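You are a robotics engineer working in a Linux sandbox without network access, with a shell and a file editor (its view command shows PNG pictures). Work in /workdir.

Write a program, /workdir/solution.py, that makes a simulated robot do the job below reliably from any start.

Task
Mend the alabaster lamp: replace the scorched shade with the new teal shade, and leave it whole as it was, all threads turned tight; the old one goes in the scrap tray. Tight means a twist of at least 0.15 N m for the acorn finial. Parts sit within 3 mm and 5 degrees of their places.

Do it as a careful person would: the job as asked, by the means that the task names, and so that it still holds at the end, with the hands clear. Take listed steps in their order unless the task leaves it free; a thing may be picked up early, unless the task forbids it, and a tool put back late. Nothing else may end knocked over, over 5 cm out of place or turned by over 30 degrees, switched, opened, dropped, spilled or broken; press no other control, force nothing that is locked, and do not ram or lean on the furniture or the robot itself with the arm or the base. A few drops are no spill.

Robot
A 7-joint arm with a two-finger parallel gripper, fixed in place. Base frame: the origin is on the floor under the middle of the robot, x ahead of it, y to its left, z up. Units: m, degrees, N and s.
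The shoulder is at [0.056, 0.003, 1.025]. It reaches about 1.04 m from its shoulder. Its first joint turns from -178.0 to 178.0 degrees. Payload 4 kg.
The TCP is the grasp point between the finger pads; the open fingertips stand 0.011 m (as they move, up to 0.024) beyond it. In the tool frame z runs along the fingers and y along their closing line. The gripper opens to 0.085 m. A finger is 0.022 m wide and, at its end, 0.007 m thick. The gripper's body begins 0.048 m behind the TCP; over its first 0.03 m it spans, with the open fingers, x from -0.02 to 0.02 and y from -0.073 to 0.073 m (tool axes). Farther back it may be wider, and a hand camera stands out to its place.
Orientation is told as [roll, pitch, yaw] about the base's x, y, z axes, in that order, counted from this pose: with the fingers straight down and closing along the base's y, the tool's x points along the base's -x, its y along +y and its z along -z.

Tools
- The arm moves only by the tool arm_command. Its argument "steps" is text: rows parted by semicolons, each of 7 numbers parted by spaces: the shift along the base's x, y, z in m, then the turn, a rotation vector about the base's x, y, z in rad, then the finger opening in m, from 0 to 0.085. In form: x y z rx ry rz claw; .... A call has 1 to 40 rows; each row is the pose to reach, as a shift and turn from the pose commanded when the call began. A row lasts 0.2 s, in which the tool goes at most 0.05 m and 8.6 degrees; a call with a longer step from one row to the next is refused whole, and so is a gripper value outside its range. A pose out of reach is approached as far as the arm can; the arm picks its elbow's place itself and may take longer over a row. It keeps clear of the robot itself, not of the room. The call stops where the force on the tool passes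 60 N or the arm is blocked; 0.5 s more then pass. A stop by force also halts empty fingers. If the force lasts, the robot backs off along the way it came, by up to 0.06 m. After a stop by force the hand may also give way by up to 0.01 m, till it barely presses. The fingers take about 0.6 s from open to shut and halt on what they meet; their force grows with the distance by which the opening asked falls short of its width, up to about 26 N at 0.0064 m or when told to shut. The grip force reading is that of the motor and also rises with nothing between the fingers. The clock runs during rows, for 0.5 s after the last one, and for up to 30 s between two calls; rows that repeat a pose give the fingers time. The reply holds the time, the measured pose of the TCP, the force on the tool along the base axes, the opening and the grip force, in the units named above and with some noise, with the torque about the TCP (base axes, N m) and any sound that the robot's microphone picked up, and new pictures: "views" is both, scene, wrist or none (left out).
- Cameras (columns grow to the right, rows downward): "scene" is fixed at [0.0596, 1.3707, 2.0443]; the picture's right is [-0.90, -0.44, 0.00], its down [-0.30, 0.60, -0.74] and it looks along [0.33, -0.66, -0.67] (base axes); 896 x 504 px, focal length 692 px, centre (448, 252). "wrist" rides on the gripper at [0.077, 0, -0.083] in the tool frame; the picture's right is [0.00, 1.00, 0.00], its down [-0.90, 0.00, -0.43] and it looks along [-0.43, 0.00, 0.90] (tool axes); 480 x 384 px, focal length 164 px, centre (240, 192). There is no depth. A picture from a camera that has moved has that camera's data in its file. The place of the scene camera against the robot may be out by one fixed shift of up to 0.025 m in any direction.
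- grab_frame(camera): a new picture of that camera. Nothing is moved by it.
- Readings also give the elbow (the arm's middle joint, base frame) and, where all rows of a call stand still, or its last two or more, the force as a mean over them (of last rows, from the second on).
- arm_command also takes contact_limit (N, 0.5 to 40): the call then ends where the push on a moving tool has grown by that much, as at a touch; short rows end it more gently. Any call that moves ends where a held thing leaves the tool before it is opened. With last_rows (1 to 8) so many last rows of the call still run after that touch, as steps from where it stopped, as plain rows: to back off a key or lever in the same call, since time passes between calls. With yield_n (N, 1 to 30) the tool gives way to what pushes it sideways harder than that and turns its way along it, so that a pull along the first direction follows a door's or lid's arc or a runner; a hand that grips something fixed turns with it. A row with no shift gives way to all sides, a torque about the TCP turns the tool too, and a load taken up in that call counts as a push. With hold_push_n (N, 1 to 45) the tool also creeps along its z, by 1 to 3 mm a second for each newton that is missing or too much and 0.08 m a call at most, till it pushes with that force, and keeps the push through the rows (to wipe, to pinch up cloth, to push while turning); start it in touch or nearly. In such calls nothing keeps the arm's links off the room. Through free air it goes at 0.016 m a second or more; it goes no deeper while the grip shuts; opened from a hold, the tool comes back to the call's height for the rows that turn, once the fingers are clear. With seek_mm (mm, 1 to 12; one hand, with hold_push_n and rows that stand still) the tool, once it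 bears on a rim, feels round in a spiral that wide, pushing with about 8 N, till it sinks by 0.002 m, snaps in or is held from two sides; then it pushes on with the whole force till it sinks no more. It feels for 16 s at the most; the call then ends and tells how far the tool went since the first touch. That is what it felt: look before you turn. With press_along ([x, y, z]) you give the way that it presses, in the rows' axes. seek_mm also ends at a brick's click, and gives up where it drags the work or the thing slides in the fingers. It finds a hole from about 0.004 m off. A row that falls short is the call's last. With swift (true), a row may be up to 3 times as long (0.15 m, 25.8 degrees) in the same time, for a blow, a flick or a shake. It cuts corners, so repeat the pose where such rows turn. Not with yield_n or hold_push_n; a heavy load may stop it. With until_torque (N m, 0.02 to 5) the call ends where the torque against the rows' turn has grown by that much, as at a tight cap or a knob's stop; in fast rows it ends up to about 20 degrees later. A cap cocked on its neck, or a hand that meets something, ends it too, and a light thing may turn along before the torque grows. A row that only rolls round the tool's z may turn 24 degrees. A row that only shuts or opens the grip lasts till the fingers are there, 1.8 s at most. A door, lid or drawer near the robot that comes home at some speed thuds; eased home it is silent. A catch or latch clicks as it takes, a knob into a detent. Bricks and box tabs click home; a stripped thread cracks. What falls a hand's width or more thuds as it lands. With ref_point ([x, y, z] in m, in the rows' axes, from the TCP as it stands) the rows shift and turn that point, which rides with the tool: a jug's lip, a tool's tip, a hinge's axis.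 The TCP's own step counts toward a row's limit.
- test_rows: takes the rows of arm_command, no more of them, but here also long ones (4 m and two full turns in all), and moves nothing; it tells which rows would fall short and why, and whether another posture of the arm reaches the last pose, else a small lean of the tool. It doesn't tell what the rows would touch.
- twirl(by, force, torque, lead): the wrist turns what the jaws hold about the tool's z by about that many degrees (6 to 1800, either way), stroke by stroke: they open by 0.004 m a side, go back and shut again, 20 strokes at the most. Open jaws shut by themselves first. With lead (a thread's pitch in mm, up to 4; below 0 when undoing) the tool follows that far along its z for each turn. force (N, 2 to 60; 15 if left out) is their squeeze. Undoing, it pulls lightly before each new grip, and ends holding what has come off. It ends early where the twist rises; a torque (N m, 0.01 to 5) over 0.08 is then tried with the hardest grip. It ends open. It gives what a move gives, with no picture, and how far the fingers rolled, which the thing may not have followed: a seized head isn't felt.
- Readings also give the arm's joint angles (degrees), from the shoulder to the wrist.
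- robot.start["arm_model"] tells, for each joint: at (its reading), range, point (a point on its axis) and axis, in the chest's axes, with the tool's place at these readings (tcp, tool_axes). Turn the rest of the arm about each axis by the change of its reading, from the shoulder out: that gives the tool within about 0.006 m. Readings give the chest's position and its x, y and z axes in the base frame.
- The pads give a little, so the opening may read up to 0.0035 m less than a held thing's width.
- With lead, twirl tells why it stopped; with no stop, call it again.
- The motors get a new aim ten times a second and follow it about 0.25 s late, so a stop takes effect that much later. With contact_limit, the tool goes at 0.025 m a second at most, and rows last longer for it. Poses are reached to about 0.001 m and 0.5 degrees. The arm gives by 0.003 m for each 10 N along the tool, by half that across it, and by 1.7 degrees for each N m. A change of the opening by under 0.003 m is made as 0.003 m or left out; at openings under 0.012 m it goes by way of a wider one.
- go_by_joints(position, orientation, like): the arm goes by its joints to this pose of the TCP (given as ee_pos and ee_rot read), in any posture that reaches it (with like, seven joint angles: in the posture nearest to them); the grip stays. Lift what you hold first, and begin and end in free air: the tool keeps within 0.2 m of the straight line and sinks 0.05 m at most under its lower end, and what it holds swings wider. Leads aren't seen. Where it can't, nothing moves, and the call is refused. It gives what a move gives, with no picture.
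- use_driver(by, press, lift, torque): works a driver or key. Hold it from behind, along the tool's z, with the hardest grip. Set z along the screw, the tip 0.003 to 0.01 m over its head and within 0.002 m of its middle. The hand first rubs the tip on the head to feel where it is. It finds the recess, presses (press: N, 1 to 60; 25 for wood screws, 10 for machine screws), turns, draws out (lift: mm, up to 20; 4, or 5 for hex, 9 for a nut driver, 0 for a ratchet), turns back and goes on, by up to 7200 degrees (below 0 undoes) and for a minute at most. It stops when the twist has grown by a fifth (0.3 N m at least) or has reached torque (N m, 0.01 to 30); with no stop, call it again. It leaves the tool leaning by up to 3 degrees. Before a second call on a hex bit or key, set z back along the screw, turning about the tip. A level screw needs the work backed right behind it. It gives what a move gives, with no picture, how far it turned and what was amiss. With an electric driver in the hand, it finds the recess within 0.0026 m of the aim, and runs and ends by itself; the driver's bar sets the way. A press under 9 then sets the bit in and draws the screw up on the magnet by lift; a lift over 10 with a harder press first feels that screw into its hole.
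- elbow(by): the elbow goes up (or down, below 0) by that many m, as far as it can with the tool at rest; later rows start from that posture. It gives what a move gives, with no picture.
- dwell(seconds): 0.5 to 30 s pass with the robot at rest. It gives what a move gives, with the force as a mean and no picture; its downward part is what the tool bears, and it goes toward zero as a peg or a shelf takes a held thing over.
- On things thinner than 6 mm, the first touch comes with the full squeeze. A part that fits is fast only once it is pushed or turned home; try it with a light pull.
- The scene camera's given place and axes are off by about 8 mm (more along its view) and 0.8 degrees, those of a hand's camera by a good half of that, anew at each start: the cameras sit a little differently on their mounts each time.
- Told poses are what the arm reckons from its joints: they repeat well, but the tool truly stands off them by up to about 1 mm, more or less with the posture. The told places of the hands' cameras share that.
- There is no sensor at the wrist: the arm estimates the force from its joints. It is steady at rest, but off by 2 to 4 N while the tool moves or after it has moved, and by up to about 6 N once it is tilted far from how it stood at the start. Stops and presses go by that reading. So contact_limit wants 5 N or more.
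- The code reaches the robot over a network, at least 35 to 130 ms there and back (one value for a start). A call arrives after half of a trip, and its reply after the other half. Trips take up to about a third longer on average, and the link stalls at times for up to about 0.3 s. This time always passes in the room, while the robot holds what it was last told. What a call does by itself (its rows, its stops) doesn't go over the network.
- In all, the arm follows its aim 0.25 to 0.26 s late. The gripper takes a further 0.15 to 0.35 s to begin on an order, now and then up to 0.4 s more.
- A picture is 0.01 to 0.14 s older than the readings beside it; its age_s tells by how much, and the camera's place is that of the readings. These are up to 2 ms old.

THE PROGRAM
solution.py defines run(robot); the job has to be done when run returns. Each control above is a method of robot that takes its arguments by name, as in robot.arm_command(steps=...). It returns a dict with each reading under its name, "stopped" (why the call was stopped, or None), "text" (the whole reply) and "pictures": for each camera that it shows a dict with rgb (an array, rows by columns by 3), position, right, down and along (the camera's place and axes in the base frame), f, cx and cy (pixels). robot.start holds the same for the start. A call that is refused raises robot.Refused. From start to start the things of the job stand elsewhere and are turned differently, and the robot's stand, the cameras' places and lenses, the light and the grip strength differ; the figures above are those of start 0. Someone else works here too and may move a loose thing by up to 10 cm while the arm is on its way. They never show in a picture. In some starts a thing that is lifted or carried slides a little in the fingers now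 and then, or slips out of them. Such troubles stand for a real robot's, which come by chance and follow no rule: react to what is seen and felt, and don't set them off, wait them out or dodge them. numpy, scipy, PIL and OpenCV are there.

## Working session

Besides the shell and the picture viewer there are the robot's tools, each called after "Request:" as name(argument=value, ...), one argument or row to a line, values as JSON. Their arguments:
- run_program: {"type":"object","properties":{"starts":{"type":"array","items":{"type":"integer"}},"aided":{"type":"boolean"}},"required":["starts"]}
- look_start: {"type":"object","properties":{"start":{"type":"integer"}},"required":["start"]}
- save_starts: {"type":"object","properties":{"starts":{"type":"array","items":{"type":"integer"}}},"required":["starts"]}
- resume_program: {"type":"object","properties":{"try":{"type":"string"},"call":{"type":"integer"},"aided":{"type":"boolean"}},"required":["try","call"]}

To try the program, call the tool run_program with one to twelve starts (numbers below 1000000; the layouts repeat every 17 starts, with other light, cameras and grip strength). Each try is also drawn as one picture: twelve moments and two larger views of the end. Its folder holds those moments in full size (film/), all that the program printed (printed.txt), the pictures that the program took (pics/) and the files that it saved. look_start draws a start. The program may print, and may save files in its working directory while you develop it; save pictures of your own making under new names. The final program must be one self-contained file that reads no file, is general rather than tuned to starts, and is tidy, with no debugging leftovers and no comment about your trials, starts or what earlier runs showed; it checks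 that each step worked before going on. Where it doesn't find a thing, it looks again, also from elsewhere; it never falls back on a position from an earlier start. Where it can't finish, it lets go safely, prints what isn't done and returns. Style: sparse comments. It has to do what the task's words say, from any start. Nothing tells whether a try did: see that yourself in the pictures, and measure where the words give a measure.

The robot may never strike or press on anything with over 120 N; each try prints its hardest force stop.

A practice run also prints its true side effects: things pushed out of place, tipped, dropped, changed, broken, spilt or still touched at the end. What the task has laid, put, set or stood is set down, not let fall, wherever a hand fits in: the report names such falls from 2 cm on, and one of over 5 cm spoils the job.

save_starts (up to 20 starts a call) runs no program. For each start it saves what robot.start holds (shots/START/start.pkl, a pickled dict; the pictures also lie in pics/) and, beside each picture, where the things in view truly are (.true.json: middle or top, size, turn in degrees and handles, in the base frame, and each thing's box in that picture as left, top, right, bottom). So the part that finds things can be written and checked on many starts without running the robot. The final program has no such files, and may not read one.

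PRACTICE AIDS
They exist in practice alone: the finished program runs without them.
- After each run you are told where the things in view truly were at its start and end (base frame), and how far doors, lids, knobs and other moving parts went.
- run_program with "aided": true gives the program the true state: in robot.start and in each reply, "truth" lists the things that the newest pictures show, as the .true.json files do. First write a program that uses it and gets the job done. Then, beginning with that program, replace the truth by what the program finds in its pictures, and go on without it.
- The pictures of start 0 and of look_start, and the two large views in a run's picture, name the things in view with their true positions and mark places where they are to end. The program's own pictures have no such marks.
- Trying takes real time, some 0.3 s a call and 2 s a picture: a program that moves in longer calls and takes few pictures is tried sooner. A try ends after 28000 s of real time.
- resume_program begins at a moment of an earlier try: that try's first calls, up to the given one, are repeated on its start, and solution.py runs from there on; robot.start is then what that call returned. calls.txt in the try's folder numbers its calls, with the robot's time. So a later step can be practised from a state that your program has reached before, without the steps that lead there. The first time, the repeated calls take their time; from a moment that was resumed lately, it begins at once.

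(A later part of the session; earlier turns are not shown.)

```bash
cd /workdir/dev; cat job.py
```

```text
class Bench:
    """What the hand's camera has learnt of the table and the things on it."""

    def __init__(self, robot, arm):
        self.robot, self.arm = robot, arm
        self.mount, self.balance = np.zeros(3), None
        self.table = self.lamp = self.tray = None
        self.stack, self.places = [OLD, DISC, ROSETTE, FINIAL], {}
        self.cells = grid(arm.shoulder[:2] + [0.5, 0.0], 0.7, 0.01)
        self.bare = np.zeros(len(self.cells), bool)

    def look(self):
        picture = self.robot.grab_frame(camera="wrist")["pictures"]["wrist"]
        if self.balance is None:
            rgb = picture["rgb"].reshape(-1, 3) + 1.0
            bright = rgb[rgb.mean(1) >= np.percentile(rgb.mean(1), 60)]
            grey = np.median(bright[np.argsort(bright[:, 0] / bright[:, 2])[:len(bright) // 2]], 0)
            self.balance = grey[1] / grey
        return View(picture, self.arm, self.balance, self.mount)

    def overviews(self):
        """Pictures of the whole table, each from another place."""
        arm = self.arm
        for x, y, z in ((0.45, 0.08, 0.2), (0.42, 0.32, 0.15), (0.45, -0.2, 0.15), (0.54, 0.1, 0.12)):
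            place = arm.shoulder + [x, y, z]
            arm.move(at(arm.aim, max(arm.aim[2], place[2] - 0.04)))
            arm.move(place, yaw=180.0, lean=10.0, claw=OPEN)
            yield self.look()

    def on_lamp(self, part):
        return at(self.lamp, self.table + part.seat)

    def note_bare(self, view):
        if NEW in self.places:
            self.find_lying(view, NEW, 0.13)
        view.hide_round(LAMP_RINGS, at(self.lamp, self.table))
        pixels = view.pixel(np.c_[self.cells, np.full(len(self.cells), self.table)])
        seen = (sample(view.clear, pixels) > 0.99) & (np.linalg.norm(self.cells - view.eye[:2], axis=1) < 1.3 * (view.eye[2] - self.table))
        self.bare[seen] = sample(cv2.medianBlur(view.colour("bare"), 5), pixels)[seen] > 0.4

    def obstacles(self, without, shaded=True):
        things = [(xy, part.rings) for part, xy in self.places.items() if part is not without]
        return things + [(self.lamp, LAMP_RINGS if shaded else BARE_LAMP_RINGS)] + [(xy, RIM_POST) for xy in tray_rim(*self.tray)]

    def in_tray(self, xy, margin):
        centre, turn = self.tray
        return np.abs((xy - centre) @ np.array([heading(turn), heading(turn + 90)]).T).max(-1) < TRAY_HALF - margin

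    def room(self, p, part, yaws, lean=0.0, shaded=True):
        """The gap between the hand at p and all but that part, for each of these yaws."""
        balls = p + np.array([HAND[:, :3] @ self.arm.axes(p, yaw, lean).T for yaw in yaws])
        low = balls[..., 2] - HAND[:, 3] - self.table
        return np.min([np.linalg.norm(balls[..., :2] - xy, axis=-1) - HAND[:, 3] - np.interp(low, rings[:, 1], rings[:, 0], right=-1.0)
                       for xy, rings in self.obstacles(part, shaded)], (0, 2))

    def roomiest_yaw(self, p, part, lean=0.0):
        """The yaw at which the hand at p has the most room, and that room."""
        turns = np.arange(-120.0, 121.0, 10.0) * (0.5 if lean else 1.0)
        room = self.room(p, part, self.arm.easy_yaw(p) + turns, lean)
        best = np.argmax(np.minimum(room, 0.03) - 1e-4 * abs(turns))
        return self.arm.easy_yaw(p) + turns[best], room[best]

    def free_spot(self, part, near, roomy=False):
        """A place on the bare table, in upright reach and close to near, with room for the part and the hand.
        A roomy one also lets the hand turn about, or lie low."""
        side = int(np.sqrt(len(self.cells)))
        free = self.bare & ~self.in_tray(self.cells, -0.01)
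        if part in self.places and not roomy:
            free |= np.linalg.norm(self.cells - self.places[part], axis=1) < part.radius + 0.04
        room = 0.01 * cv2.distanceTransform(free.reshape(side, side).astype(np.uint8), cv2.DIST_L2, 5).ravel() - 0.005
        for xy, rings in self.obstacles(part):
            room = np.minimum(room, np.linalg.norm(self.cells - xy, axis=1) - rings[0, 0])
        room -= part.radius
        radius = np.linalg.norm(self.cells - self.arm.shoulder[:2], axis=1)
        merit = np.minimum(room, 0.05) - 0.1 * np.linalg.norm(self.cells - near, axis=1) - 0.2 * np.maximum(radius - 0.6, 0)
        if NEW in self.places and part is not NEW:
            inward = self.arm.shoulder[:2] + heading(self.arm.azimuth(self.places[NEW])) * min(self.arm.radius(self.places[NEW]), 0.66)
            merit -= np.maximum(0.14 + part.radius - np.linalg.norm(self.cells - inward, axis=1), 0)
        fit = np.flatnonzero((room > 0.01) & (radius > (0.57 if roomy else 0.36)) & (radius < 0.69))
        spots = []
        for cell in fit[np.argsort(-merit[fit])][:None if roomy else 600:4]:
            p = at(self.cells[cell], self.table + part.grip)
            yaw, gap = self.roomiest_yaw(p, part)
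            if roomy:
                yaw = self.arm.easy_yaw(p)
                gap = min(self.room(p, part, [yaw + turn], lean)[0] for turn, lean in ((0, 0), (180, 0), (0, LOW_LEAN / 2), (0, LOW_LEAN)))
            if gap > 0.005:
                spots.append((merit[cell] + min(gap, 0.025), cell, yaw))
        if not spots:
            raise Trouble(f"there is no free place for the {part.name}")
        _, cell, yaw = max(spots)
        return self.cells[cell], yaw

    def find(self, view, part, centre, reach, on_table=True):
        """The part's pose if it shows within reach of centre, else None."""
        def allowed(places):
            far = np.linalg.norm(places - self.arm.shoulder[:2], axis=1)
            return (far > 0.25) & (far < 0.98) & (np.linalg.norm(places - self.lamp, axis=1) > 0.045 + part.radius)

        foot, scores = search(view, part.cues, np.asarray(centre), reach, allowed if on_table else None)
        return refine(view, part.edges, foot)[0] if np.all(scores > part.least) else None

    def find_lying(self, view, part, reach):
        """The pose of a part that stands on the table or in the tray, tried nearest to its last known place first."""
        for size in [r for r in (0.012, 0.13) if r < reach] + [reach]:
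            for rise in (0.0, 0.015) if part.spoked else (0.0,):
                pose = self.find(view, part, at(self.places[part], self.table + rise), size)
                if pose is not None:
                    if part.spoked:
                        pose = refine(view, part.edges + RIM, pose, free=range(5), windows=(5, 3, 1.5))[0] if view.eye[2] < self.table + 0.3 else pose
                    self.places[part] = pose[:2]
                    return pose
        return None

    def seek(self, part):
        for view in self.overviews():
            if self.find_lying(view, part, 0.7) is not None:
                return
        raise Mislaid(f"the {part.name} is not to be seen standing on the table")

    def glints(self, view, part):
        """Places on the table or in the tray at which the view shows what may be this small part."""
        for other, xy in self.places.items():
            if other is not part:
                view.hide_round(HUB.rings if other.spoked else other.rings[-1:], at(xy, self.table), 0.004)
        view.hide_round(np.array([(0.012, 0.18), (0.012, 0.22)]), at(self.lamp, self.table), 0.003)
        found = []
        for area, ray in patches(view, part.resting.colour):
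            depth = (view.eye[2] - self.table - 0.01) / -ray[2]
            place = at(view.eye + depth * ray, self.table)
            around = sample(view.colour("bare"), view.pixel(place + [at(0.03 * heading(turn), 0) for turn in range(0, 360, 30)]))
            in_tray = self.in_tray(place[:2], 0.0)
            if 0.1 < area * (depth / view.f / part.radius) ** 2 < 10 and self.arm.radius(place) < 0.95 and (in_tray or around.mean() > 0.2):
                match = part.resting.match(view, place)
                if match and match[0].min() < 0.004:
                    found.append((match[0].min(), *(place + TRAY_FLOOR * in_tray * UP)))
        return [np.array(place) for _, *place in sorted(found)]

    def seek_tray(self):
        for view in self.overviews():
            self.tray = find_tray(view, self.table, self.lamp, 0.6)
            if self.tray is not None:
                return
        raise Trouble("the scrap tray is not to be seen")

    def seek_lamp(self):
        for view in self.overviews():
            foot = find_lamp(view)
            if foot is not None:
                return view, foot
        raise Trouble("the lamp is not to be seen")

    def sight_disc(self, foot):
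        """Views of the disc from close above with the hand at three turns, and where it shows in each."""
        views, feet = [], []
        for rise, turn in ((0.14, 0), (0.07, 90), (0.07, -90), (0.07, 0)):
            place = foot if len(feet) < 2 else feet[0]
            self.arm.move(place + rise * UP, yaw=self.arm.easy_yaw(place) + turn)
            views.append(self.look())
            start, scores = search(views[-1], LAMP_TOP, foot, 0.02)
            pose, share = refine(views[-1], [PLATE], start, free=(0, 1, 2), windows=(4, 3, 1.5))
            if scores.min() < 0.2 or share < 0.3:
                raise Setback("the lamp's top doesn't show clearly")
            foot = pose[:3]
            feet.append(foot)
        return views[1:], feet[1:]

    def survey(self):
        """Finds the things, the camera's true place on the hand, and by a touch on the disc the table's height."""
        arm = self.arm
        arm.unfold(10.0)
        overview, foot = self.seek_lamp()
        views, feet = self.sight_disc(foot)
        foot = np.mean(feet[:2], 0)
        arm.move(foot + 0.05 * UP, claw=0.045, step=0.01)
        felt = arm.feel_down(foot[2] + 0.005, step=0.001)
        height = arm.position[2] - 0.0217 - 0.003
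        arm.move(foot + 0.08 * UP, step=0.01)
        mount, self.lamp, misfit = calibrate(views, feet, height)
        if not felt or misfit > 0.0025:
            raise Setback("the diffuser disc isn't where it was seen")
        self.mount, self.table = self.mount + mount, height - DISC.seat
        overview.eye = overview.eye + mount @ overview.axes
        self.tray = find_tray(overview, self.table, self.lamp, 0.6)
        if self.tray is None:
            self.seek_tray()
        self.places[NEW] = self.lamp
        if self.find_lying(overview, NEW, 0.7) is None:
            self.seek(NEW)
        self.note_bare(overview)


class Job:
    def __init__(self, robot):
        self.arm = Arm(robot)
        self.bench = Bench(robot, self.arm)
        self.held = None
        self.offset = np.zeros(3)
        self.spoke_yaw = None
        self.astray = set()
        self.screwed = THREAD

    # Moving

    def check_hold(self):
        part = self.held
        if part and (self.arm.lost_hold or not part.widths[0] <= self.arm.width <= part.widths[1]):
            self.bench.places[part] = (self.arm.position + self.hanging())[:2]
            self.held = None
            self.astray.add(part)
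            raise Setback(f"the {part.name} left the fingers")

    def go(self, *targets, **options):
        arrived = self.arm.move(*targets, **options)
        self.check_hold()
        if not arrived:
            raise Setback("the arm was stopped on its way")

    def feel(self, target, force=5.0, step=0.0015, **options):
        """Goes gently; tells whether something was met."""
        met = not self.arm.move(target, step=step, contact_limit=force, **options)
        self.check_hold()
        return met

    def travel(self, target, **options):
        """Goes over the lamp's top to a place above target, and down to it."""
        arm = self.arm
        if arm.contorted and not self.held:
            arm.unfold(arm.azimuth(target))
        high = max(self.bench.table + STUD_TOP + (0.03 + self.held.grip if self.held else 0.055), target[2])
        way = [target]
        if np.linalg.norm((target - arm.aim)[:2]) > 0.03:
            way = [at(arm.aim, max(high, arm.aim[2])), at(target, high), target]
        self.go(*way, step=0.02 if self.held else 0.03, **options)
        arm.raise_elbow()

    def descend(self, target, **options):
        """Like travel, but feels its way down, for places where something unknown may stand."""
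        self.travel(at(target, max(target[2], self.bench.table + 0.285)), **options)
        if self.feel(target, force=8.0, step=0.005, lean=options.get("lean", 0.0)):
            self.go(self.arm.aim + 0.02 * UP, lean=self.arm.lean)

    def hanging(self, yaw=None):
        """From the TCP to the held part's foot."""
        if yaw is None:
            return self.arm.turn.apply(self.offset)
        return Rotation.from_euler("z", yaw, degrees=True).apply(self.offset)

    def shut_on(self, part, foot):
        arm = self.arm
        arm.jaws(0.0)
        if not part.widths[0] <= arm.width <= part.widths[1]:
            arm.jaws(part.opening)
            return False
        self.held, self.offset = part, arm.turn.inv().apply(foot - arm.position)
        self.offset[1] *= arm.lean > 0
        return True

    def let_go(self, rise=0.06):
        arm = self.arm
        arm.jaws(self.held.opening)
        self.held = None
        self.go(arm.aim - rise * arm.axes(arm.aim, arm.yaw, arm.lean)[:, 2], lean=arm.lean, step=0.015)

    # Taking hold

    def spoke_grips(self, view, pose):
        """Pinches on a shade's spokes as (TCP, yaw, lean), the handiest first."""
        arm = self.arm
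        first, clarity = spoke_heading(view, pose)
        if clarity < 8:
            raise Setback("the shade's spokes don't show")
        easy, grips = arm.easy_yaw(pose), []
        for turn in sorted(wrap(first + np.array([0, 120, 240]) - easy), key=abs):
            lean = arm.lean_needed(pose[:3] + at(0.026 * heading(easy + turn), 0.125), 0.985)
            lean = lean and max(lean, 4.0)
            out = 0.026 + 0.008 * np.sin(np.radians(lean))
            p = pose[:3] + tilt_matrix(pose) @ at(out * heading(easy + turn), NEW.grip)
            run, side = heading(easy + turn - arm.easy_yaw(p))
            grips.append((p, arm.easy_yaw(p) + np.degrees(np.arctan2(side, run * np.cos(np.radians(lean)))), lean))
        return grips

    def table_grip(self, view, part, pose):
        if part.spoked:
            return self.spoke_grips(view, pose)[0]
        p = pose[:3] + part.grip * UP
        lean = self.arm.lean_needed(p + 0.03 * UP, 0.985)
        lean = lean and max(lean, 4.0)
        yaw, room = self.bench.roomiest_yaw(p, part, lean)
        if room < -0.008:
            raise Mislaid(f"there is no room for the hand at the {part.name}")
        return p + 0.011 * np.sin(np.radians(lean)) * UP, yaw, lean

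    def pick(self, part):
        """Takes a part from the table or the tray, looking again up to the last moment. Tells the hand's lean."""
        arm, bench = self.arm, self.bench
        xy = bench.places[part]
        lean = arm.lean_needed(at(xy, bench.table + part.grip + 0.06))
        back = heading(arm.easy_yaw(xy)) * (0.026 * part.spoked + 0.1 * np.sin(np.radians(lean)))
< truncated lines 302-422 >
...          xy, yaw = bench.free_spot(part, bench.lamp, roomy=True)
            self.take_fallen(part, middle, axis, level)
            forward, sideways, down = axis @ arm.turn.as_matrix() @ FLIP
            tilt = np.degrees(np.arctan2(forward, -down)) % 360
            tips = abs(sideways) < 0.6 and 45 < tilt < 170
            lean = 0.0 if not tips else LOW_LEAN if tilt < LOW_LEAN + 35 else min(tilt - 90, LOW_LEAN)
            self.go(at(arm.aim, arm.aim[2] + 0.04), lean=arm.lean, step=0.01)
            self.travel(at(xy, bench.table + 0.1), yaw=yaw + 175 * (forward < -0.5))
            self.go(at(xy, bench.table + 0.06), lean=lean)
            self.feel(at(xy, bench.table + 0.015), lean=lean)
            bench.places[part] = xy
            self.let_go()
            self.go(at(arm.aim, bench.table + 0.17))
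        raise Mislaid(f"the {part.name} can't be stood upright")

    def regain(self, part):
        """Finds a part that isn't where it should be: it may have fallen back on to the stud."""
        bench = self.bench
        if self.held:
            self.put_down()
        if len(bench.stack) == part.layer and self.sits(self.look_down(bench.lamp), part):
            bench.stack.append(part)
            del bench.places[part]
        elif part.resting:
            self.stand_up(part)
        else:
            bench.seek(part)
        self.astray.remove(part)

    # The lamp

    def sits(self, view, part):
        cues = part.cues[:1 + part.spoked]
        scores = search(view, cues, self.finial_foot() if part is FINIAL else self.bench.on_lamp(part), 0.004)[1]
        return np.all(scores > part.least[:len(cues)])

    def fix_lamp(self, view, reach=0.012):
        """Measures the lamp's axis by what is uppermost on it."""
        bench = self.bench
        top = bench.stack[-1] if bench.stack else None
        if top is None:
            edges, foot = [SADDLE], at(bench.lamp, bench.table)
        elif top.spoked:
            edges, foot = [HUB, SKIRT] + (RIM if top is NEW else []), bench.on_lamp(top)
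        else:
            edges, foot = [PLATE] + [Edge(ROSETTE.edges[0].rings + [0, 0.012], "copper")] * (top is ROSETTE), bench.on_lamp(DISC)
        foot, scores = search(view, edges[:2], foot, reach)
        pose, share = refine(view, edges, foot)
        if scores[0] < 0.3 or share < 0.15:
            return False
        bench.lamp = pose[:2]
        return True

    def over_lamp(self, rise, aside=0.0, **options):
        """Goes over the lamp's axis and gives a picture in which that axis was found."""
        arm, bench = self.arm, self.bench
        for _ in range(4):
            before = bench.lamp
            yaw = options.setdefault("yaw", arm.easy_yaw(before))
            shift = aside * heading(yaw) - (self.hanging(yaw)[:2] if self.held else 0)
            self.travel(at(before + shift, bench.table + rise), **options)
            view = bench.look()
            if self.held:
                view.hide_round(self.held.rings[-1:] if self.held.spoked else self.held.rings, arm.position + self.hanging())
            if not (self.fix_lamp(view) or self.fix_lamp(view, 0.13)):
                aside += 0.015
            elif np.linalg.norm(bench.lamp - before) < 0.006:
                return view
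        raise Trouble("the lamp's top is not to be seen")

    def comes_up(self, rise=0.008):
        """Pulls lightly on the gripped part, and eases off again if the lamp holds it."""
        start = self.arm.aim
        if self.feel(start + rise * UP, force=8.0, step=max(0.001, rise / 12)):
            self.go(start, step=0.002)
            return False
        return True

    def stroke(self, degrees):
        """Turns the gripped finial in one go, following its thread; undoing, with a light pull."""
        arm = self.arm
        pull = 0.0013 * (degrees < 0) * UP
        arm.move(arm.aim + pull)
        arm.move(arm.aim - degrees * PITCH * UP, yaw=arm.yaw - degrees)
        arm.move(arm.aim - pull)
        self.screwed += degrees

    def finial_foot(self):
        return self.bench.on_lamp(FINIAL) + np.clip(THREAD - self.screwed, 0, THREAD) * PITCH * UP

    def unscrew(self):
        """Undoes the finial. Let go at the thread's end it catches again, so the last strokes are made in one grip."""
        arm, bench = self.arm, self.bench
        self.over_lamp(0.28, claw=0.045)
        if self.feel(self.finial_foot() + (FINIAL.grip + 0.001) * UP, force=7.0, step=0.003):
            raise Setback("the fingers met the finial")
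        for _ in range(6):
            if self.screwed > 150:
                stop = arm.twirl(by=-float(min(self.screwed - 90, 900)), lead=-1, force=30)
                self.screwed = 0.0 if "come off" in stop else self.screwed + arm.state["fingers rolled"]
        arm.jaws(FINIAL.opening)
        self.go(self.finial_foot() + FINIAL.grip * UP, yaw=arm.easy_yaw(bench.lamp) - 130, step=0.002)
        if self.shut_on(FINIAL, self.finial_foot()):
            bench.stack.pop()
            for _ in range(6):
                if self.screwed > 15:
                    self.stroke(-min(self.screwed + 25, 175))
                left, self.screwed = self.screwed, 0.0
                if self.comes_up():
                    return self.go(at(arm.aim, bench.table + 0.275), step=0.006)
                self.screwed = left
                self.stroke(-20)
            bench.stack.append(FINIAL)
            self.let_go()
        raise Setback("the finial didn't come off")

    def take_off(self, part):
        """Draws the uppermost part straight up off the stud."""
        arm, bench = self.arm, self.bench
        view = self.over_lamp(0.275, claw=part.opening)
        foot = bench.on_lamp(part)
        grips = self.spoke_grips(view, np.r_[foot, 0, 0]) if part.spoked else [(foot + part.grip * UP, arm.yaw, 0.0)]
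        for p, yaw, _ in grips:
            if part.spoked:
                self.go(at(p, arm.aim[2]), yaw=yaw)
            if not self.feel(p, force=7.0, step=0.003) and self.shut_on(part, foot):
                bench.stack.pop()
                self.spoke_yaw = yaw
                if self.comes_up(0.045):
                    return self.go(at(p, bench.table + STUD_TOP + part.grip + 0.03), step=0.015)
                bench.stack.append(part)
                self.let_go(0.0)
            self.go(at(arm.aim, bench.table + 0.275))
        raise Setback(f"the {part.name} didn't come off")

    def put_down(self):
        """Lowers what is held till it rests on something, and lets go."""
        self.feel(at(self.arm.aim, self.bench.table + self.held.grip - 0.01), step=0.003, lean=self.arm.lean)
        self.let_go()

    def set_down(self, xy, yaw):
        """Lowers the held part till it stands, and lets go; or tells that something is in the way."""
        arm, bench, part = self.arm, self.bench, self.held
        rest = at(xy, bench.table) - self.hanging(yaw)
        self.travel(rest + 0.11 * UP, yaw=yaw)
        if self.feel(rest + 0.022 * UP, force=8.0, step=0.005) or (self.feel(rest - 0.012 * UP) and arm.position[2] > rest[2] + 0.019):
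            self.go(rest + 0.13 * UP)
            return False
        bench.places[part] = xy
        self.let_go()
        return True

    def lay_aside(self):
        arm, bench, part = self.arm, self.bench, self.held
        view = bench.look()
        view.hide_round(part.rings, arm.position + self.hanging())
        bench.note_bare(view)
        for _ in range(4):
            xy, yaw = bench.free_spot(part, bench.lamp)
            if self.set_down(xy, yaw):
                bench.find_lying(bench.look(), part, 0.012)
                return
            bench.bare &= np.linalg.norm(bench.cells - xy, axis=1) > 0.04
        raise Trouble(f"the {part.name} can't be laid aside")

    def scrap(self):
        arm, bench = self.arm, self.bench
        for _ in range(3):
            xy = bench.tray[0]
            yaw = arm.easy_yaw(xy) + np.clip(wrap(arm.yaw - arm.easy_yaw(arm.aim)), -60, 60)
            if self.set_down(xy, yaw):
                break
            view = bench.look()
            view.hide_round(OLD.rings, arm.position + self.hanging())
            bench.tray = find_tray(view, bench.table, xy, 0.13) or bench.tray
        else:
            raise Trouble("the scorched shade doesn't go into the tray")
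        if not self.scrapped():
            raise Setback("the scorched shade isn't in the tray")

    def scrapped(self):
        arm, bench = self.arm, self.bench
        xy, yaw = bench.tray[0], arm.easy_yaw(bench.tray[0])
        self.travel(at(xy + 0.05 * heading(yaw), bench.table + 0.27), yaw=yaw)
        view = bench.look()
        pose = bench.find_lying(view, OLD, 0.13)
        view.hide_round(OLD.rings, at(bench.places[OLD], bench.table))
        bench.tray = find_tray(view, bench.table, xy, 0.13) or bench.tray
        return pose is not None and bench.in_tray(pose[:2], OLD.radius - 0.004)

    def fix_held(self, view):
        """Measures where the held part sits in the fingers; tells whether it shows there and hangs straight."""
        arm, part = self.arm, self.held
        taken = arm.position + self.hanging()
        if part.spoked:
            view.hide_round(HUB.rings, taken, 0.008, clear=1.0)
        edges = [HUB] if part.spoked else part.edges
        foot, scores = search(view, edges, taken, 0.004)
        tilt = 0.0
        if part.spoked:
            pose = refine(view, [HUB, SKIRT] + RIM, foot, free=range(5), windows=(5, 3, 1.5))[0]
            foot, tilt = pose[:3] + (tilt_matrix(pose)[:, 2] - UP) * SPOKE_HEIGHT, np.degrees(np.hypot(*pose[3:]))
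        foot = refine(view, edges, foot)[0][:3]
        self.offset = self.offset + arm.turn.inv().apply(foot - taken)
        return scores[0] > 0.15 and tilt < 3.5

    def put_on(self, part):
        """Threads the held part on to the stud, feeling for it touch by touch, and lowers it to its seat."""
        arm, bench = self.arm, self.bench
        yaw = self.spoke_yaw if part.spoked else arm.easy_yaw(bench.lamp)
        if part.spoked:
            self.over_lamp(STUD_TOP + part.grip + 0.03, part.aside, yaw=yaw)
        entry = STUD_TOP - SPOKE_HEIGHT * part.spoked
        seat, spacing = (entry - 0.002, 0.0012) if part is FINIAL else (part.seat, 0.0016)
        for count in (7, 19, 37):
            self.over_lamp(entry + part.grip + 0.016, part.aside, yaw=yaw)
            if not self.fix_held(bench.look()):
                break
            for nudge in NUDGES[:count]:
                base = at(bench.lamp + spacing * nudge, bench.table) - self.hanging(yaw)
                self.go(at(base, arm.aim[2]), base + (entry + 0.005) * UP, yaw=yaw, step=0.006)
                self.feel(base + (seat - 0.002) * UP, step=0.001)
                height = arm.position[2] - base[2]
                if self.is_on(part, height - seat, max(0.008, entry + 0.006 - height)):
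                    return bench.stack.append(part)
                self.offset[2] -= np.clip(height - entry - 0.0006, 0.0, 0.003)
        self.lay_aside()
        if part.resting:
            self.astray.add(part)
        raise Setback(f"the {part.name} doesn't go on to the stud as it is held")

    def is_on(self, part, short, rise):
        """Whether the part went down to its seat, or the finial took the thread. If not, it is lifted again."""
        if part is not FINIAL:
            return short < 0.003 or not self.comes_up(rise)
        self.screwed = 0.0
        if short > 0.0012 and self.comes_up():
            return False
        self.stroke(140)
        if self.comes_up():
            self.screwed = 0.0
        return self.screwed > 0

    def screw(self):
        arm, bench = self.arm, self.bench
        self.held, firm = None, 0
        for _ in range(8):
            stop = arm.twirl(by=900, lead=1, force=30, torque=TIGHT)
            self.screwed += arm.state["fingers rolled"]
            firm = firm + 1 if "torque" in stop else 0
            if firm == 2 or (stop and not firm):
                break
        arm.jaws(0.045)
        self.go(at(arm.aim, bench.table + 0.275), step=0.01)
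        if firm < 2 or self.screwed < THREAD - 180:
            raise Trouble("the finial didn't turn down tight")

    # The steps

    def attempt(self, step, *arguments):
        for _ in range(7):
            try:
                return step(*arguments)
            except Setback as setback:
                print(f"Trying again: {setback}.")
                reason = setback
        raise Trouble(reason)

    def acquire(self, part):
        if part in self.astray:
            self.regain(part)
        if self.held is None and part in self.bench.stack:
            self.unscrew() if part is FINIAL else self.take_off(part)
        if self.held is None:
            self.fetch(part)

    def remove(self, part):
        if part is OLD:
            self.acquire(part)
            return self.scrap()
        with suppress(Mislaid):
            if part in self.astray:
                self.regain(part)
            if part in self.bench.stack or self.held:
                self.acquire(part)
                self.lay_aside()

    def gather(self):
        """With the shade off, looks again for what fell and couldn't be had."""
        for part in list(self.astray):
            with suppress(Mislaid):
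                self.regain(part)

    def fit(self, part):
        self.acquire(part)
        self.put_on(part)
        self.screw() if part is FINIAL else self.let_go(self.bench.table + 0.275 - self.arm.aim[2])

    def inspect(self):
        if self.held or OLD in self.astray or not self.scrapped():
            self.remove(OLD)
        view = self.over_lamp(0.29, claw=OPEN)
        if not (self.sits(view, FINIAL) and self.sits(view, DISC)):
            raise Trouble("the lamp doesn't look whole")

    def withdraw(self):
        """Sets down what is held, and takes the hand clear."""
        arm, bench = self.arm, self.bench
        for way in (self.lay_aside, self.put_down):
            with suppress(Trouble):
                if self.held:
                    way()
        arm.move(at(arm.aim, max(arm.aim[2], arm.shoulder[2] + 0.03)))
        arm.move(arm.shoulder + at(0.42 * heading(arm.azimuth(arm.aim)), 0.15), claw=OPEN)


def run(robot):
    job = Job(robot)
    steps = [("finding the things", job.bench.survey)]
    steps += [(f"taking off the {part.name}", job.remove, part) for part in (FINIAL, ROSETTE, DISC, OLD)]
    steps += [("gathering the parts", job.gather)]
    steps += [(f"fitting the {part.name}", job.fit, part) for part in (NEW, DISC, ROSETTE, FINIAL)]
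    steps += [("the last check", job.inspect)]
    try:
        while steps:
            job.attempt(*steps[0][1:])
            steps.pop(0)
        print("The lamp is mended.")
    except (Trouble, robot.Refused) as reason:
        print(f"Stopped: {reason}. Not done: {', '.join(step[0] for step in steps)}.")
    job.withdraw()
```

```bash
cd /workdir/dev; sed -n 295,428p job.py
```

```text
    def pick(self, part):
        """Takes a part from the table or the tray, looking again up to the last moment. Tells the hand's lean."""
        arm, bench = self.arm, self.bench
        xy = bench.places[part]
        lean = arm.lean_needed(at(xy, bench.table + part.grip + 0.06))
        back = heading(arm.easy_yaw(xy)) * (0.026 * part.spoked + 0.1 * np.sin(np.radians(lean)))
        yaw = arm.easy_yaw(xy) if part.spoked else self.table_grip(None, part, at(xy, bench.table))[1]
        self.travel(at(xy + back, bench.table + (0.19 if part.spoked else 0.15)), yaw=yaw, lean=lean, claw=part.opening)
        view = bench.look()
        pose = bench.find_lying(view, part, 0.25)
        if pose is None:
            self.astray.add(part)
            raise Setback(f"the {part.name} isn't standing where it was")
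        if np.linalg.norm(pose[:2] - xy) > 0.04:
            raise Setback(f"the {part.name} has been moved")
        p, yaw, lean = self.table_grip(view, part, pose)
        axis = arm.axes(p, yaw, lean)[:, 2]
        self.go(at(p - 0.05 * axis, arm.aim[2]), yaw=yaw, lean=lean)
        for depth, leeway in ((0.05, 0.006), (0.0, 0.004)):
            met = self.feel(p - depth * axis, force=7.0, step=0.005 if depth else 0.003, lean=lean)
            seen = None if met else bench.find_lying(bench.look(), part, 0.012)
            if seen is None or np.linalg.norm(seen[:2] - pose[:2]) > leeway:
                break
            p, pose = p + seen[:3] - pose[:3], seen
        else:
            if self.shut_on(part, pose[:3]):
                return lean
        if part.resting:
            self.astray.add(part)
        self.go(p - 0.09 * axis, lean=lean)
        raise Setback(f"the {part.name} isn't where it was")

    def fetch(self, part):
        """Gets a part into the upright hand; one that stands too far off is first set down nearer."""
        arm, bench = self.arm, self.bench
        while lean := self.pick(part):
            xy, _ = bench.free_spot(part, bench.places[part])
            floor, turn = arm.aim[2], arm.azimuth(xy) - arm.azimuth(arm.aim)
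            goal = xy - Rotation.from_euler("z", turn, degrees=True).apply(self.hanging())[:2]
            self.go(arm.aim + 0.035 * UP - at(0.03 * heading(arm.azimuth(arm.aim)), 0), lean=lean, step=0.01)
            if self.feel(at(goal, floor + 0.035), force=8.0, step=0.005, yaw=arm.yaw + turn, lean=lean):
                xy = (arm.position + self.hanging())[:2]
            self.feel(at(arm.aim, floor - 0.004), lean=lean)
            bench.places[part] = xy
            self.let_go()
        del bench.places[part]
        self.go(arm.aim + 0.03 * UP, step=0.01)

    # What has fallen

    def look_down(self, xy):
        self.travel(at(xy, self.bench.table + 0.29), yaw=self.arm.easy_yaw(xy), claw=OPEN)
        return self.bench.look()

    def study(self, part, place):
        """From three sides: the middle and the axis of the small part that lies at place, or None."""
        arm, bench = self.arm, self.bench
        matches = []
        for turn in (-95, 95, 175):
            yaw = arm.easy_yaw(place) + turn
            for rise, aside in ((0.07, 0.037), (0.17, 0.06), (0.285, 0.05)):
                p = at(place[:2] - aside * heading(yaw), bench.table + rise)
                p += at(0.1 * np.sin(np.radians(arm.lean_needed(p))) * heading(arm.easy_yaw(p)), 0.0)
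                if bench.room(p, part, [yaw], arm.lean_needed(p), bool(bench.stack))[0] > 0.025:
                    break
            self.descend(p, yaw=yaw, claw=OPEN)
            match = part.resting.match(bench.look(), place)
            if match and match[0].min() < 0.0012:
                matches.append(match)
                place = at(match[1][np.argmin(match[0])], place[2])
        if matches:
            misfits, middles = (np.array(values) for values in zip(*matches))
            best = np.argmin((misfits ** 2).sum(0))
            if misfits[:, best].mean() < 0.0012 and np.ptp(middles[:, best], axis=0).max() < 0.012:
                return middles[:, best].mean(0), part.resting.axes[best]
        return None

    def spot(self, part):
        """Where and how a small part lies: its middle, its axis, and the level under it."""
        bench = self.bench
        if DISC in bench.stack and np.linalg.norm(bench.places[part] - bench.lamp) < 0.15:
            foot, scores = search(self.look_down(bench.lamp), part.cues, at(bench.lamp, bench.table + DISC_TOP), 0.06,
                                  lambda places: abs(np.linalg.norm(places - bench.lamp, axis=1) - 0.039) < 0.014)
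            if scores[0] > part.least[0]:
                return foot + 0.005 * UP, UP, foot[2]
        for view in chain([self.look_down(bench.places[part])], bench.overviews()):
            places = bench.glints(view, part)
            bench.note_bare(view)
            for place in places[:3]:
                if found := self.study(part, place):
                    bench.places[part] = found[0][:2]
                    return *found, place[2]
        raise Mislaid(f"the {part.name} is not to be seen")

    def take_fallen(self, part, middle, axis, level):
        """Grips a small part across its axis as far as room and reach allow."""
        arm, bench = self.arm, self.bench
        lean = arm.lean_needed(middle + 0.05 * UP, 0.985)
        easy, along = arm.easy_yaw(middle), np.degrees(np.arctan2(-axis[1], -axis[0]))
        yaws = easy + np.arange(-175.0, 176.0, 5.0)
        if level > bench.table + 0.1:
            out = middle[:2] - bench.lamp
            merit = -abs(wrap(yaws - np.degrees(np.arctan2(out[1], out[0])), 180)) - 0.01 * abs(yaws - easy)
        else:
            room = bench.room(at(middle, level + 0.025), part, yaws, lean, bool(bench.stack))
            askew = (abs(wrap(yaws - along, 180)) + 0.12 * abs(wrap(yaws - along))) * (axis[2] < 0.9)
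            merit = 5000 * np.minimum(room, 0.006) - askew - 0.01 * abs(yaws - easy) - 20 * np.maximum(abs(yaws - easy) * lean / 30 - 45, 0)
            if room[np.argmax(merit)] < -0.02:
                raise Mislaid(f"there is no room for the hand at the {part.name}")
        yaw = yaws[np.argmax(merit)]
        axes = arm.axes(middle, yaw, lean)
        clearance = abs(axes[2]) @ [0.011, part.opening / 2 + 0.007, tip_length(part.opening)] + 0.0015
        p = middle + axes[:, 2] * (level + clearance - middle[2]) / axes[2, 2]
        self.descend(p - 0.04 * axes[:, 2], yaw=yaw, lean=lean, claw=part.opening)
        self.feel(p, force=6.0, lean=lean)
        if not self.shut_on(part, middle):
            self.go(at(p - 0.1 * axes[:, 2], level + 0.1), lean=lean)
            raise Setback(f"the fingers missed the {part.name}")

    def stand_up(self, part):
        """Brings a small part on to its foot on the open table; one that lies is tipped up by leaning the hand."""
        arm, bench = self.arm, self.bench
        for _ in range(6):
            middle, axis, level = self.spot(part)
            if axis[2] > 0.9 and level == bench.table and bench.roomiest_yaw(at(middle, level + part.grip), part)[1] > 0:
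                return
            xy, yaw = bench.free_spot(part, bench.lamp, roomy=True)
            self.take_fallen(part, middle, axis, level)
            forward, sideways, down = axis @ arm.turn.as_matrix() @ FLIP
            tilt = np.degrees(np.arctan2(forward, -down)) % 360
            tips = abs(sideways) < 0.6 and 45 < tilt < 170
            lean = 0.0 if not tips else LOW_LEAN if tilt < LOW_LEAN + 35 else min(tilt - 90, LOW_LEAN)
            self.go(at(arm.aim, arm.aim[2] + 0.04), lean=arm.lean, step=0.01)
```

```bash
cd /workdir/dev; cat parts.py; cat harness.py; cat expG.py; cat hl.py; ls ../runs/029_start0; wc ../runs/029_start0/trace.txt
```

```text
class Part:
    """Heights count from the part's foot; seat is that foot's height over the table when it is on the lamp."""

    def __init__(self, name, rings, cues, least, layer, seat, grip, opening, widths, aside, resting=None):
        self.name, self.rings, self.cues, self.least = name, np.array(rings), cues, np.array(least)
        self.edges = [cue for cue in cues if isinstance(cue, Edge)]
        self.layer = layer
        self.seat, self.grip, self.opening, self.widths, self.aside = seat, grip, opening, widths, aside
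        self.radius, self.height = self.rings.max(0)
        self.spoked, self.resting = self.radius > 0.06, resting


SHADE_RINGS = [(0.0825, 0.0), (0.0553, 0.094), (0.0113, 0.104)]
PLATE = Edge([(0.049, 0.0), (0.049, 0.003)], "white", 72)
LAMP_TOP = [PLATE, Edge([(0.0825, -0.104), (0.0553, -0.012)], "solid"), Edge([(0.0167, 0.012), (0.0125, 0.036)], "metal", 18)]
SKIRT = Edge(SHADE_RINGS[:2], "solid", 48)
HUB = Edge([(0.0113, 0.094), (0.0113, 0.104)], "brass")
RIM = [Edge([(0.0553, 0.092), (0.0553, 0.094)], "warm", 48), Edge([(0.0513, 0.0925)], "cool", 48)]
SADDLE = Edge([(0.0115, 0.178), (0.0115, 0.18)], "brass")

FINIAL = Part("acorn finial", [(0.013, 0.0), (0.013, 0.014), (0.002, 0.03)],
              [Edge([(0.011, 0.0), (0.0125, 0.015), (0.002, 0.0285)], "brass")], [0.35], layer=3, seat=0.212, grip=0.0255, opening=0.04, widths=(0.021, 0.033), aside=0.025,
              resting=Resting([(0.0085, 0.0), (0.0124, 0.0043), (0.0124, 0.0155), (0.0012, 0.029)], 0.009, (0, 90, 127), "brass"))
ROSETTE = Part("copper rosette", [(0.017, 0.0), (0.017, 0.01)], [Edge([(0.0167, 0.0), (0.0167, 0.0063)], "copper")],
               [0.5], layer=2, seat=0.202, grip=0.025, opening=0.046, widths=(0.028, 0.037), aside=0.025,
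               resting=Resting([(0.0167, 0.0), (0.0167, 0.0063), (0.004, 0.01)], 0.003, (0, 90), "copper"))
DISC = Part("diffuser disc", [(0.049, 0.0), (0.049, 0.003), (0.011, 0.012)], [PLATE, Edge([(0.0035, 0.012)], "dark", 16)],
            [0.25, 0.3], layer=1, seat=0.19, grip=0.0275, opening=0.038, widths=(0.018, 0.025), aside=0.07)
OLD = Part("scorched shade", SHADE_RINGS, [SKIRT, HUB, Wall("warm")],
           [0.2, 0.25, 0.4], layer=0, seat=0.086, grip=0.094, opening=0.018, widths=(0.0015, 0.007), aside=0.0)
NEW = Part("teal shade", SHADE_RINGS, [SKIRT, HUB, Wall("teal")],
           [0.2, 0.25, 0.25], layer=0, seat=0.086, grip=0.094, opening=0.018, widths=(0.0015, 0.007), aside=0.01)

LAMP_RINGS = np.array([(0.084, 0.0), (0.084, 0.086), (0.056, 0.18), (0.05, 0.195), (0.017, 0.245)])
BARE_LAMP_RINGS = np.array([(0.05, 0.0), (0.05, 0.16), (0.012, 0.22)])
RIM_POST = np.array([(0.012, 0.0), (0.012, 0.03)])
HAND = np.array([(x, side * y, z, r) for side in (-1, 1) for x, y, z, r in
                 ((0, 0.028, 0.01, 0.013), (0, 0.036, -0.02, 0.02), (0, 0.05, -0.065, 0.025), (0.07, 0.025, -0.1, 0.035))]
                + [(0, 0, -z, 0.05) for z in (0.11, 0.16, 0.21, 0.26)])
NUDGES = sorted((i * heading(0) + j * heading(60) for i in range(-3, 4) for j in range(-3, 4)), key=np.linalg.norm)


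import pickle, sys, traceback
_run = run
def run(robot):
    LOG = []; out = open('trace.txt', 'w'); ctx = {}
    def tag(): 
        return '>'.join(f.name for f in traceback.extract_stack() if f.name in TAGS)
    TAGS = {'survey','overviews','pick','fetch','over_lamp','unscrew','take_off','set_down','lay_aside','scrap','put_on','screw','withdraw','feel','shut_on','let_go','seek','check_seat','inspect','comes_up','stroke','is_on','stand_up','regain','study','take_fallen','spot','scrapped'}
    class R:
        start = robot.start; Refused = robot.Refused
        def __getattr__(s, n):
            f = getattr(robot, n)
            def g(**k):
                r = f(**k); j = ctx.get('job')
                if n == 'grab_frame':
                    T = {x['name']: x for x in r.get('truth', [])}
                    LOG.append((f"{ctx.get('part','')}:{tag()}", {a: b for a, b in j.arm.state.items() if a not in ('pictures', 'truth')}, dict(r, mount=j.bench.mount.copy(), table=j.bench.table, lamp=j.bench.lamp, offset=j.offset.copy())))
                    ctx['T'] = T
                    print(f"  pic {len(LOG)-1} {tag()}", file=out)
                else:
                    print(f"{r['time']:.0f} {ctx.get('part','')}:{tag()} {n if n!='arm_command' else ''} {r['ee_pos']} {r['ee_rot']} w{r['grip_width']} F{r['force']} {(r['stopped'] or '')[:70]} {r.get('heard') or ''} {r.get('fingers rolled','')}", file=out)
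                out.flush(); return r
            return g
    oi = Job.__init__
    def init(s, r): oi(s, r); ctx['job'] = s
    Job.__init__ = init
    def truth(name):
        for k, x in ctx.get('T', {}).items():
            if name in k and 'centre' in x: return x
    def spy(cls, name, say):
        o = getattr(cls, name)
        def f(s, *a, **k):
            if name in ('remove', 'fit'): ctx['part'] = name[0] + a[0].name.split()[-1][:4] + ('O' if a[0] is OLD else '')
            r = o(s, *a, **k)
            if say: print(f"    {name}: {say(s, r, *a)}", file=out)
            return r
        setattr(cls, name, f)
    mm = lambda v: np.round(np.array(v) * 1000, 1).tolist()
    def vs(name, xy):
        t = truth(name); return f" err{mm(np.array(xy[:2]) - t['centre'][:2])} tilt{t.get('tilt')}" if t else ''
    spy(Job, 'remove', None); spy(Job, 'fit', None)
    spy(Bench, 'survey', lambda s, r: f"table {s.table:.4f} mount {mm(s.mount)} lamp {mm(s.lamp)} tray {s.tray} teal {s.places[NEW]}")
    spy(Bench, 'find_lying', lambda s, r, v, p, *a: f"{p.name} " + ('None' if r is None else f"{mm(r[:3])} tilt {np.degrees(r[3:]).round(1)}" + vs(p.name, r)))
    spy(Bench, 'free_spot', lambda s, r, p, *a: f"{p.name} {mm(r[0]-s.lamp)} yaw {r[1]:.0f}")
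    spy(Job, 'fix_lamp', lambda s, r, *a: f"{r} {mm(s.bench.lamp)}" + vs('base', s.bench.lamp))
    spy(Job, 'fix_held', lambda s, r, *a: f"{r} offset {mm(s.offset)}" + vs(s.held.name, s.arm.position + s.hanging()))
    spy(Job, 'is_on', lambda s, r, p, x, y: f"{r} short {x*1000:.1f}")
    spy(Job, 'sits', lambda s, r, v, p: f"{p.name} {r}")
    spy(Job, 'study', lambda s, r, p, q: f"{p.name} at {mm(q)} " + ('None' if r is None else f"{mm(r[0])} axis {r[1].round(2)}") + f" truth {(truth(p.name) or {}).get('centre')} {(truth(p.name) or {}).get('tilt')}")
    try: _run(R())
    finally:
        pickle.dump(LOG, open('log.pkl', 'wb')); out.close()


def run(robot):
    job = Job(robot); bench, arm = job.bench, job.arm
    bench.survey()
    log = open('exp.txt', 'w')
    rng = np.random.default_rng(int(abs(bench.mount[0]) * 1e7))
    def T(part):
        t = [x for x in robot.grab_frame(camera='wrist')['truth'] + robot.grab_frame(camera='scene')['truth'] if part.name in x['name'] and 'centre' in x]
        return t and (t[0]['centre'], t[0]['tilt'])
    for part, kinds in ((FINIAL, ['open', 'near', 'tray', 'far', 'disc']), (ROSETTE, ['open', 'tray', 'disc', 'far'])):
        for kind in rng.permutation(kinds)[:4 if part is FINIAL else 2]:
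            job.attempt(job.acquire, part)
            az = arm.azimuth(bench.lamp)
            lean, z, turn = (55, 0.04, rng.uniform(-25, 25)) if part is FINIAL else (72, 0.04, 0)
            if kind == 'open': xy = arm.shoulder[:2] + heading(az - 17) * 0.56
            if kind == 'near': xy = bench.lamp + 0.135 * heading(az - 110)
            if kind == 'tray': xy, z = bench.tray[0] + rng.uniform(-0.04, 0.04, 2), z + 0.01
            if kind == 'far': xy = arm.shoulder[:2] + heading(az - 12) * rng.uniform(0.76, 0.86)
            if kind == 'disc': xy, z, lean = bench.lamp + 0.036 * heading(az + rng.choice([180, 0])), 0.193 + part.grip + 0.002, 0
            job.travel(at(xy, bench.table + max(z, 0.14) + 0.02), yaw=arm.easy_yaw(xy) + turn)
            job.feel(at(xy, bench.table + z), lean=lean, step=0.005, force=8)
            job.let_go(); job.go(at(arm.aim, bench.table + 0.29))
            bench.places[part] = xy + rng.uniform(-0.05, 0.05, 2); job.astray.add(part)
            robot.dwell(seconds=5)
            t0, before = arm.state['time'], T(part)
            try:
                job.attempt(job.regain, part); said = 'ok'
            except (Trouble, robot.Refused) as e:
                said = str(e)
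            after = T(part)
            print(part.name[-7:], kind, before, 'from lamp', before and round(np.linalg.norm(before[0][:2] - bench.lamp), 3), '->', after, said, round(arm.state['time'] - t0), 's', file=log, flush=True)
            if said != 'ok': break
    job.withdraw()
from vlib import *
def balance_of(picture):
    rgb = picture["rgb"].reshape(-1, 3) + 1.0
    bright = rgb[rgb.mean(1) >= np.percentile(rgb.mean(1), 60)]
    grey = np.median(bright[np.argsort(bright[:, 0] / bright[:, 2])[:len(bright) // 2]], 0)
    return grey[1] / grey
def hviews(run,mount=None):
    L=load(run); b=balance_of(L[0][2]['pictures']['wrist']); out=[]
    for t,s,r in L:
        if 'wrist' not in r['pictures']: continue
        v=mk(r['pictures']['wrist'],s,b,r['mount'][:3] if mount is None else mount); v.tag=t; v.T={x['name']:x for x in r.get('truth',[])}; v.info=r; v.st=s; out.append(v)
    return out
def tr(v,name):
    for k,x in v.T.items():
        if name in k and 'centre' in x: return x
calls.txt
exp.txt
film
film.png
log.pkl
pics
printed.txt
solution.py
trace.txt
  587  6060 50121 ../runs/029_start0/trace.txt
```

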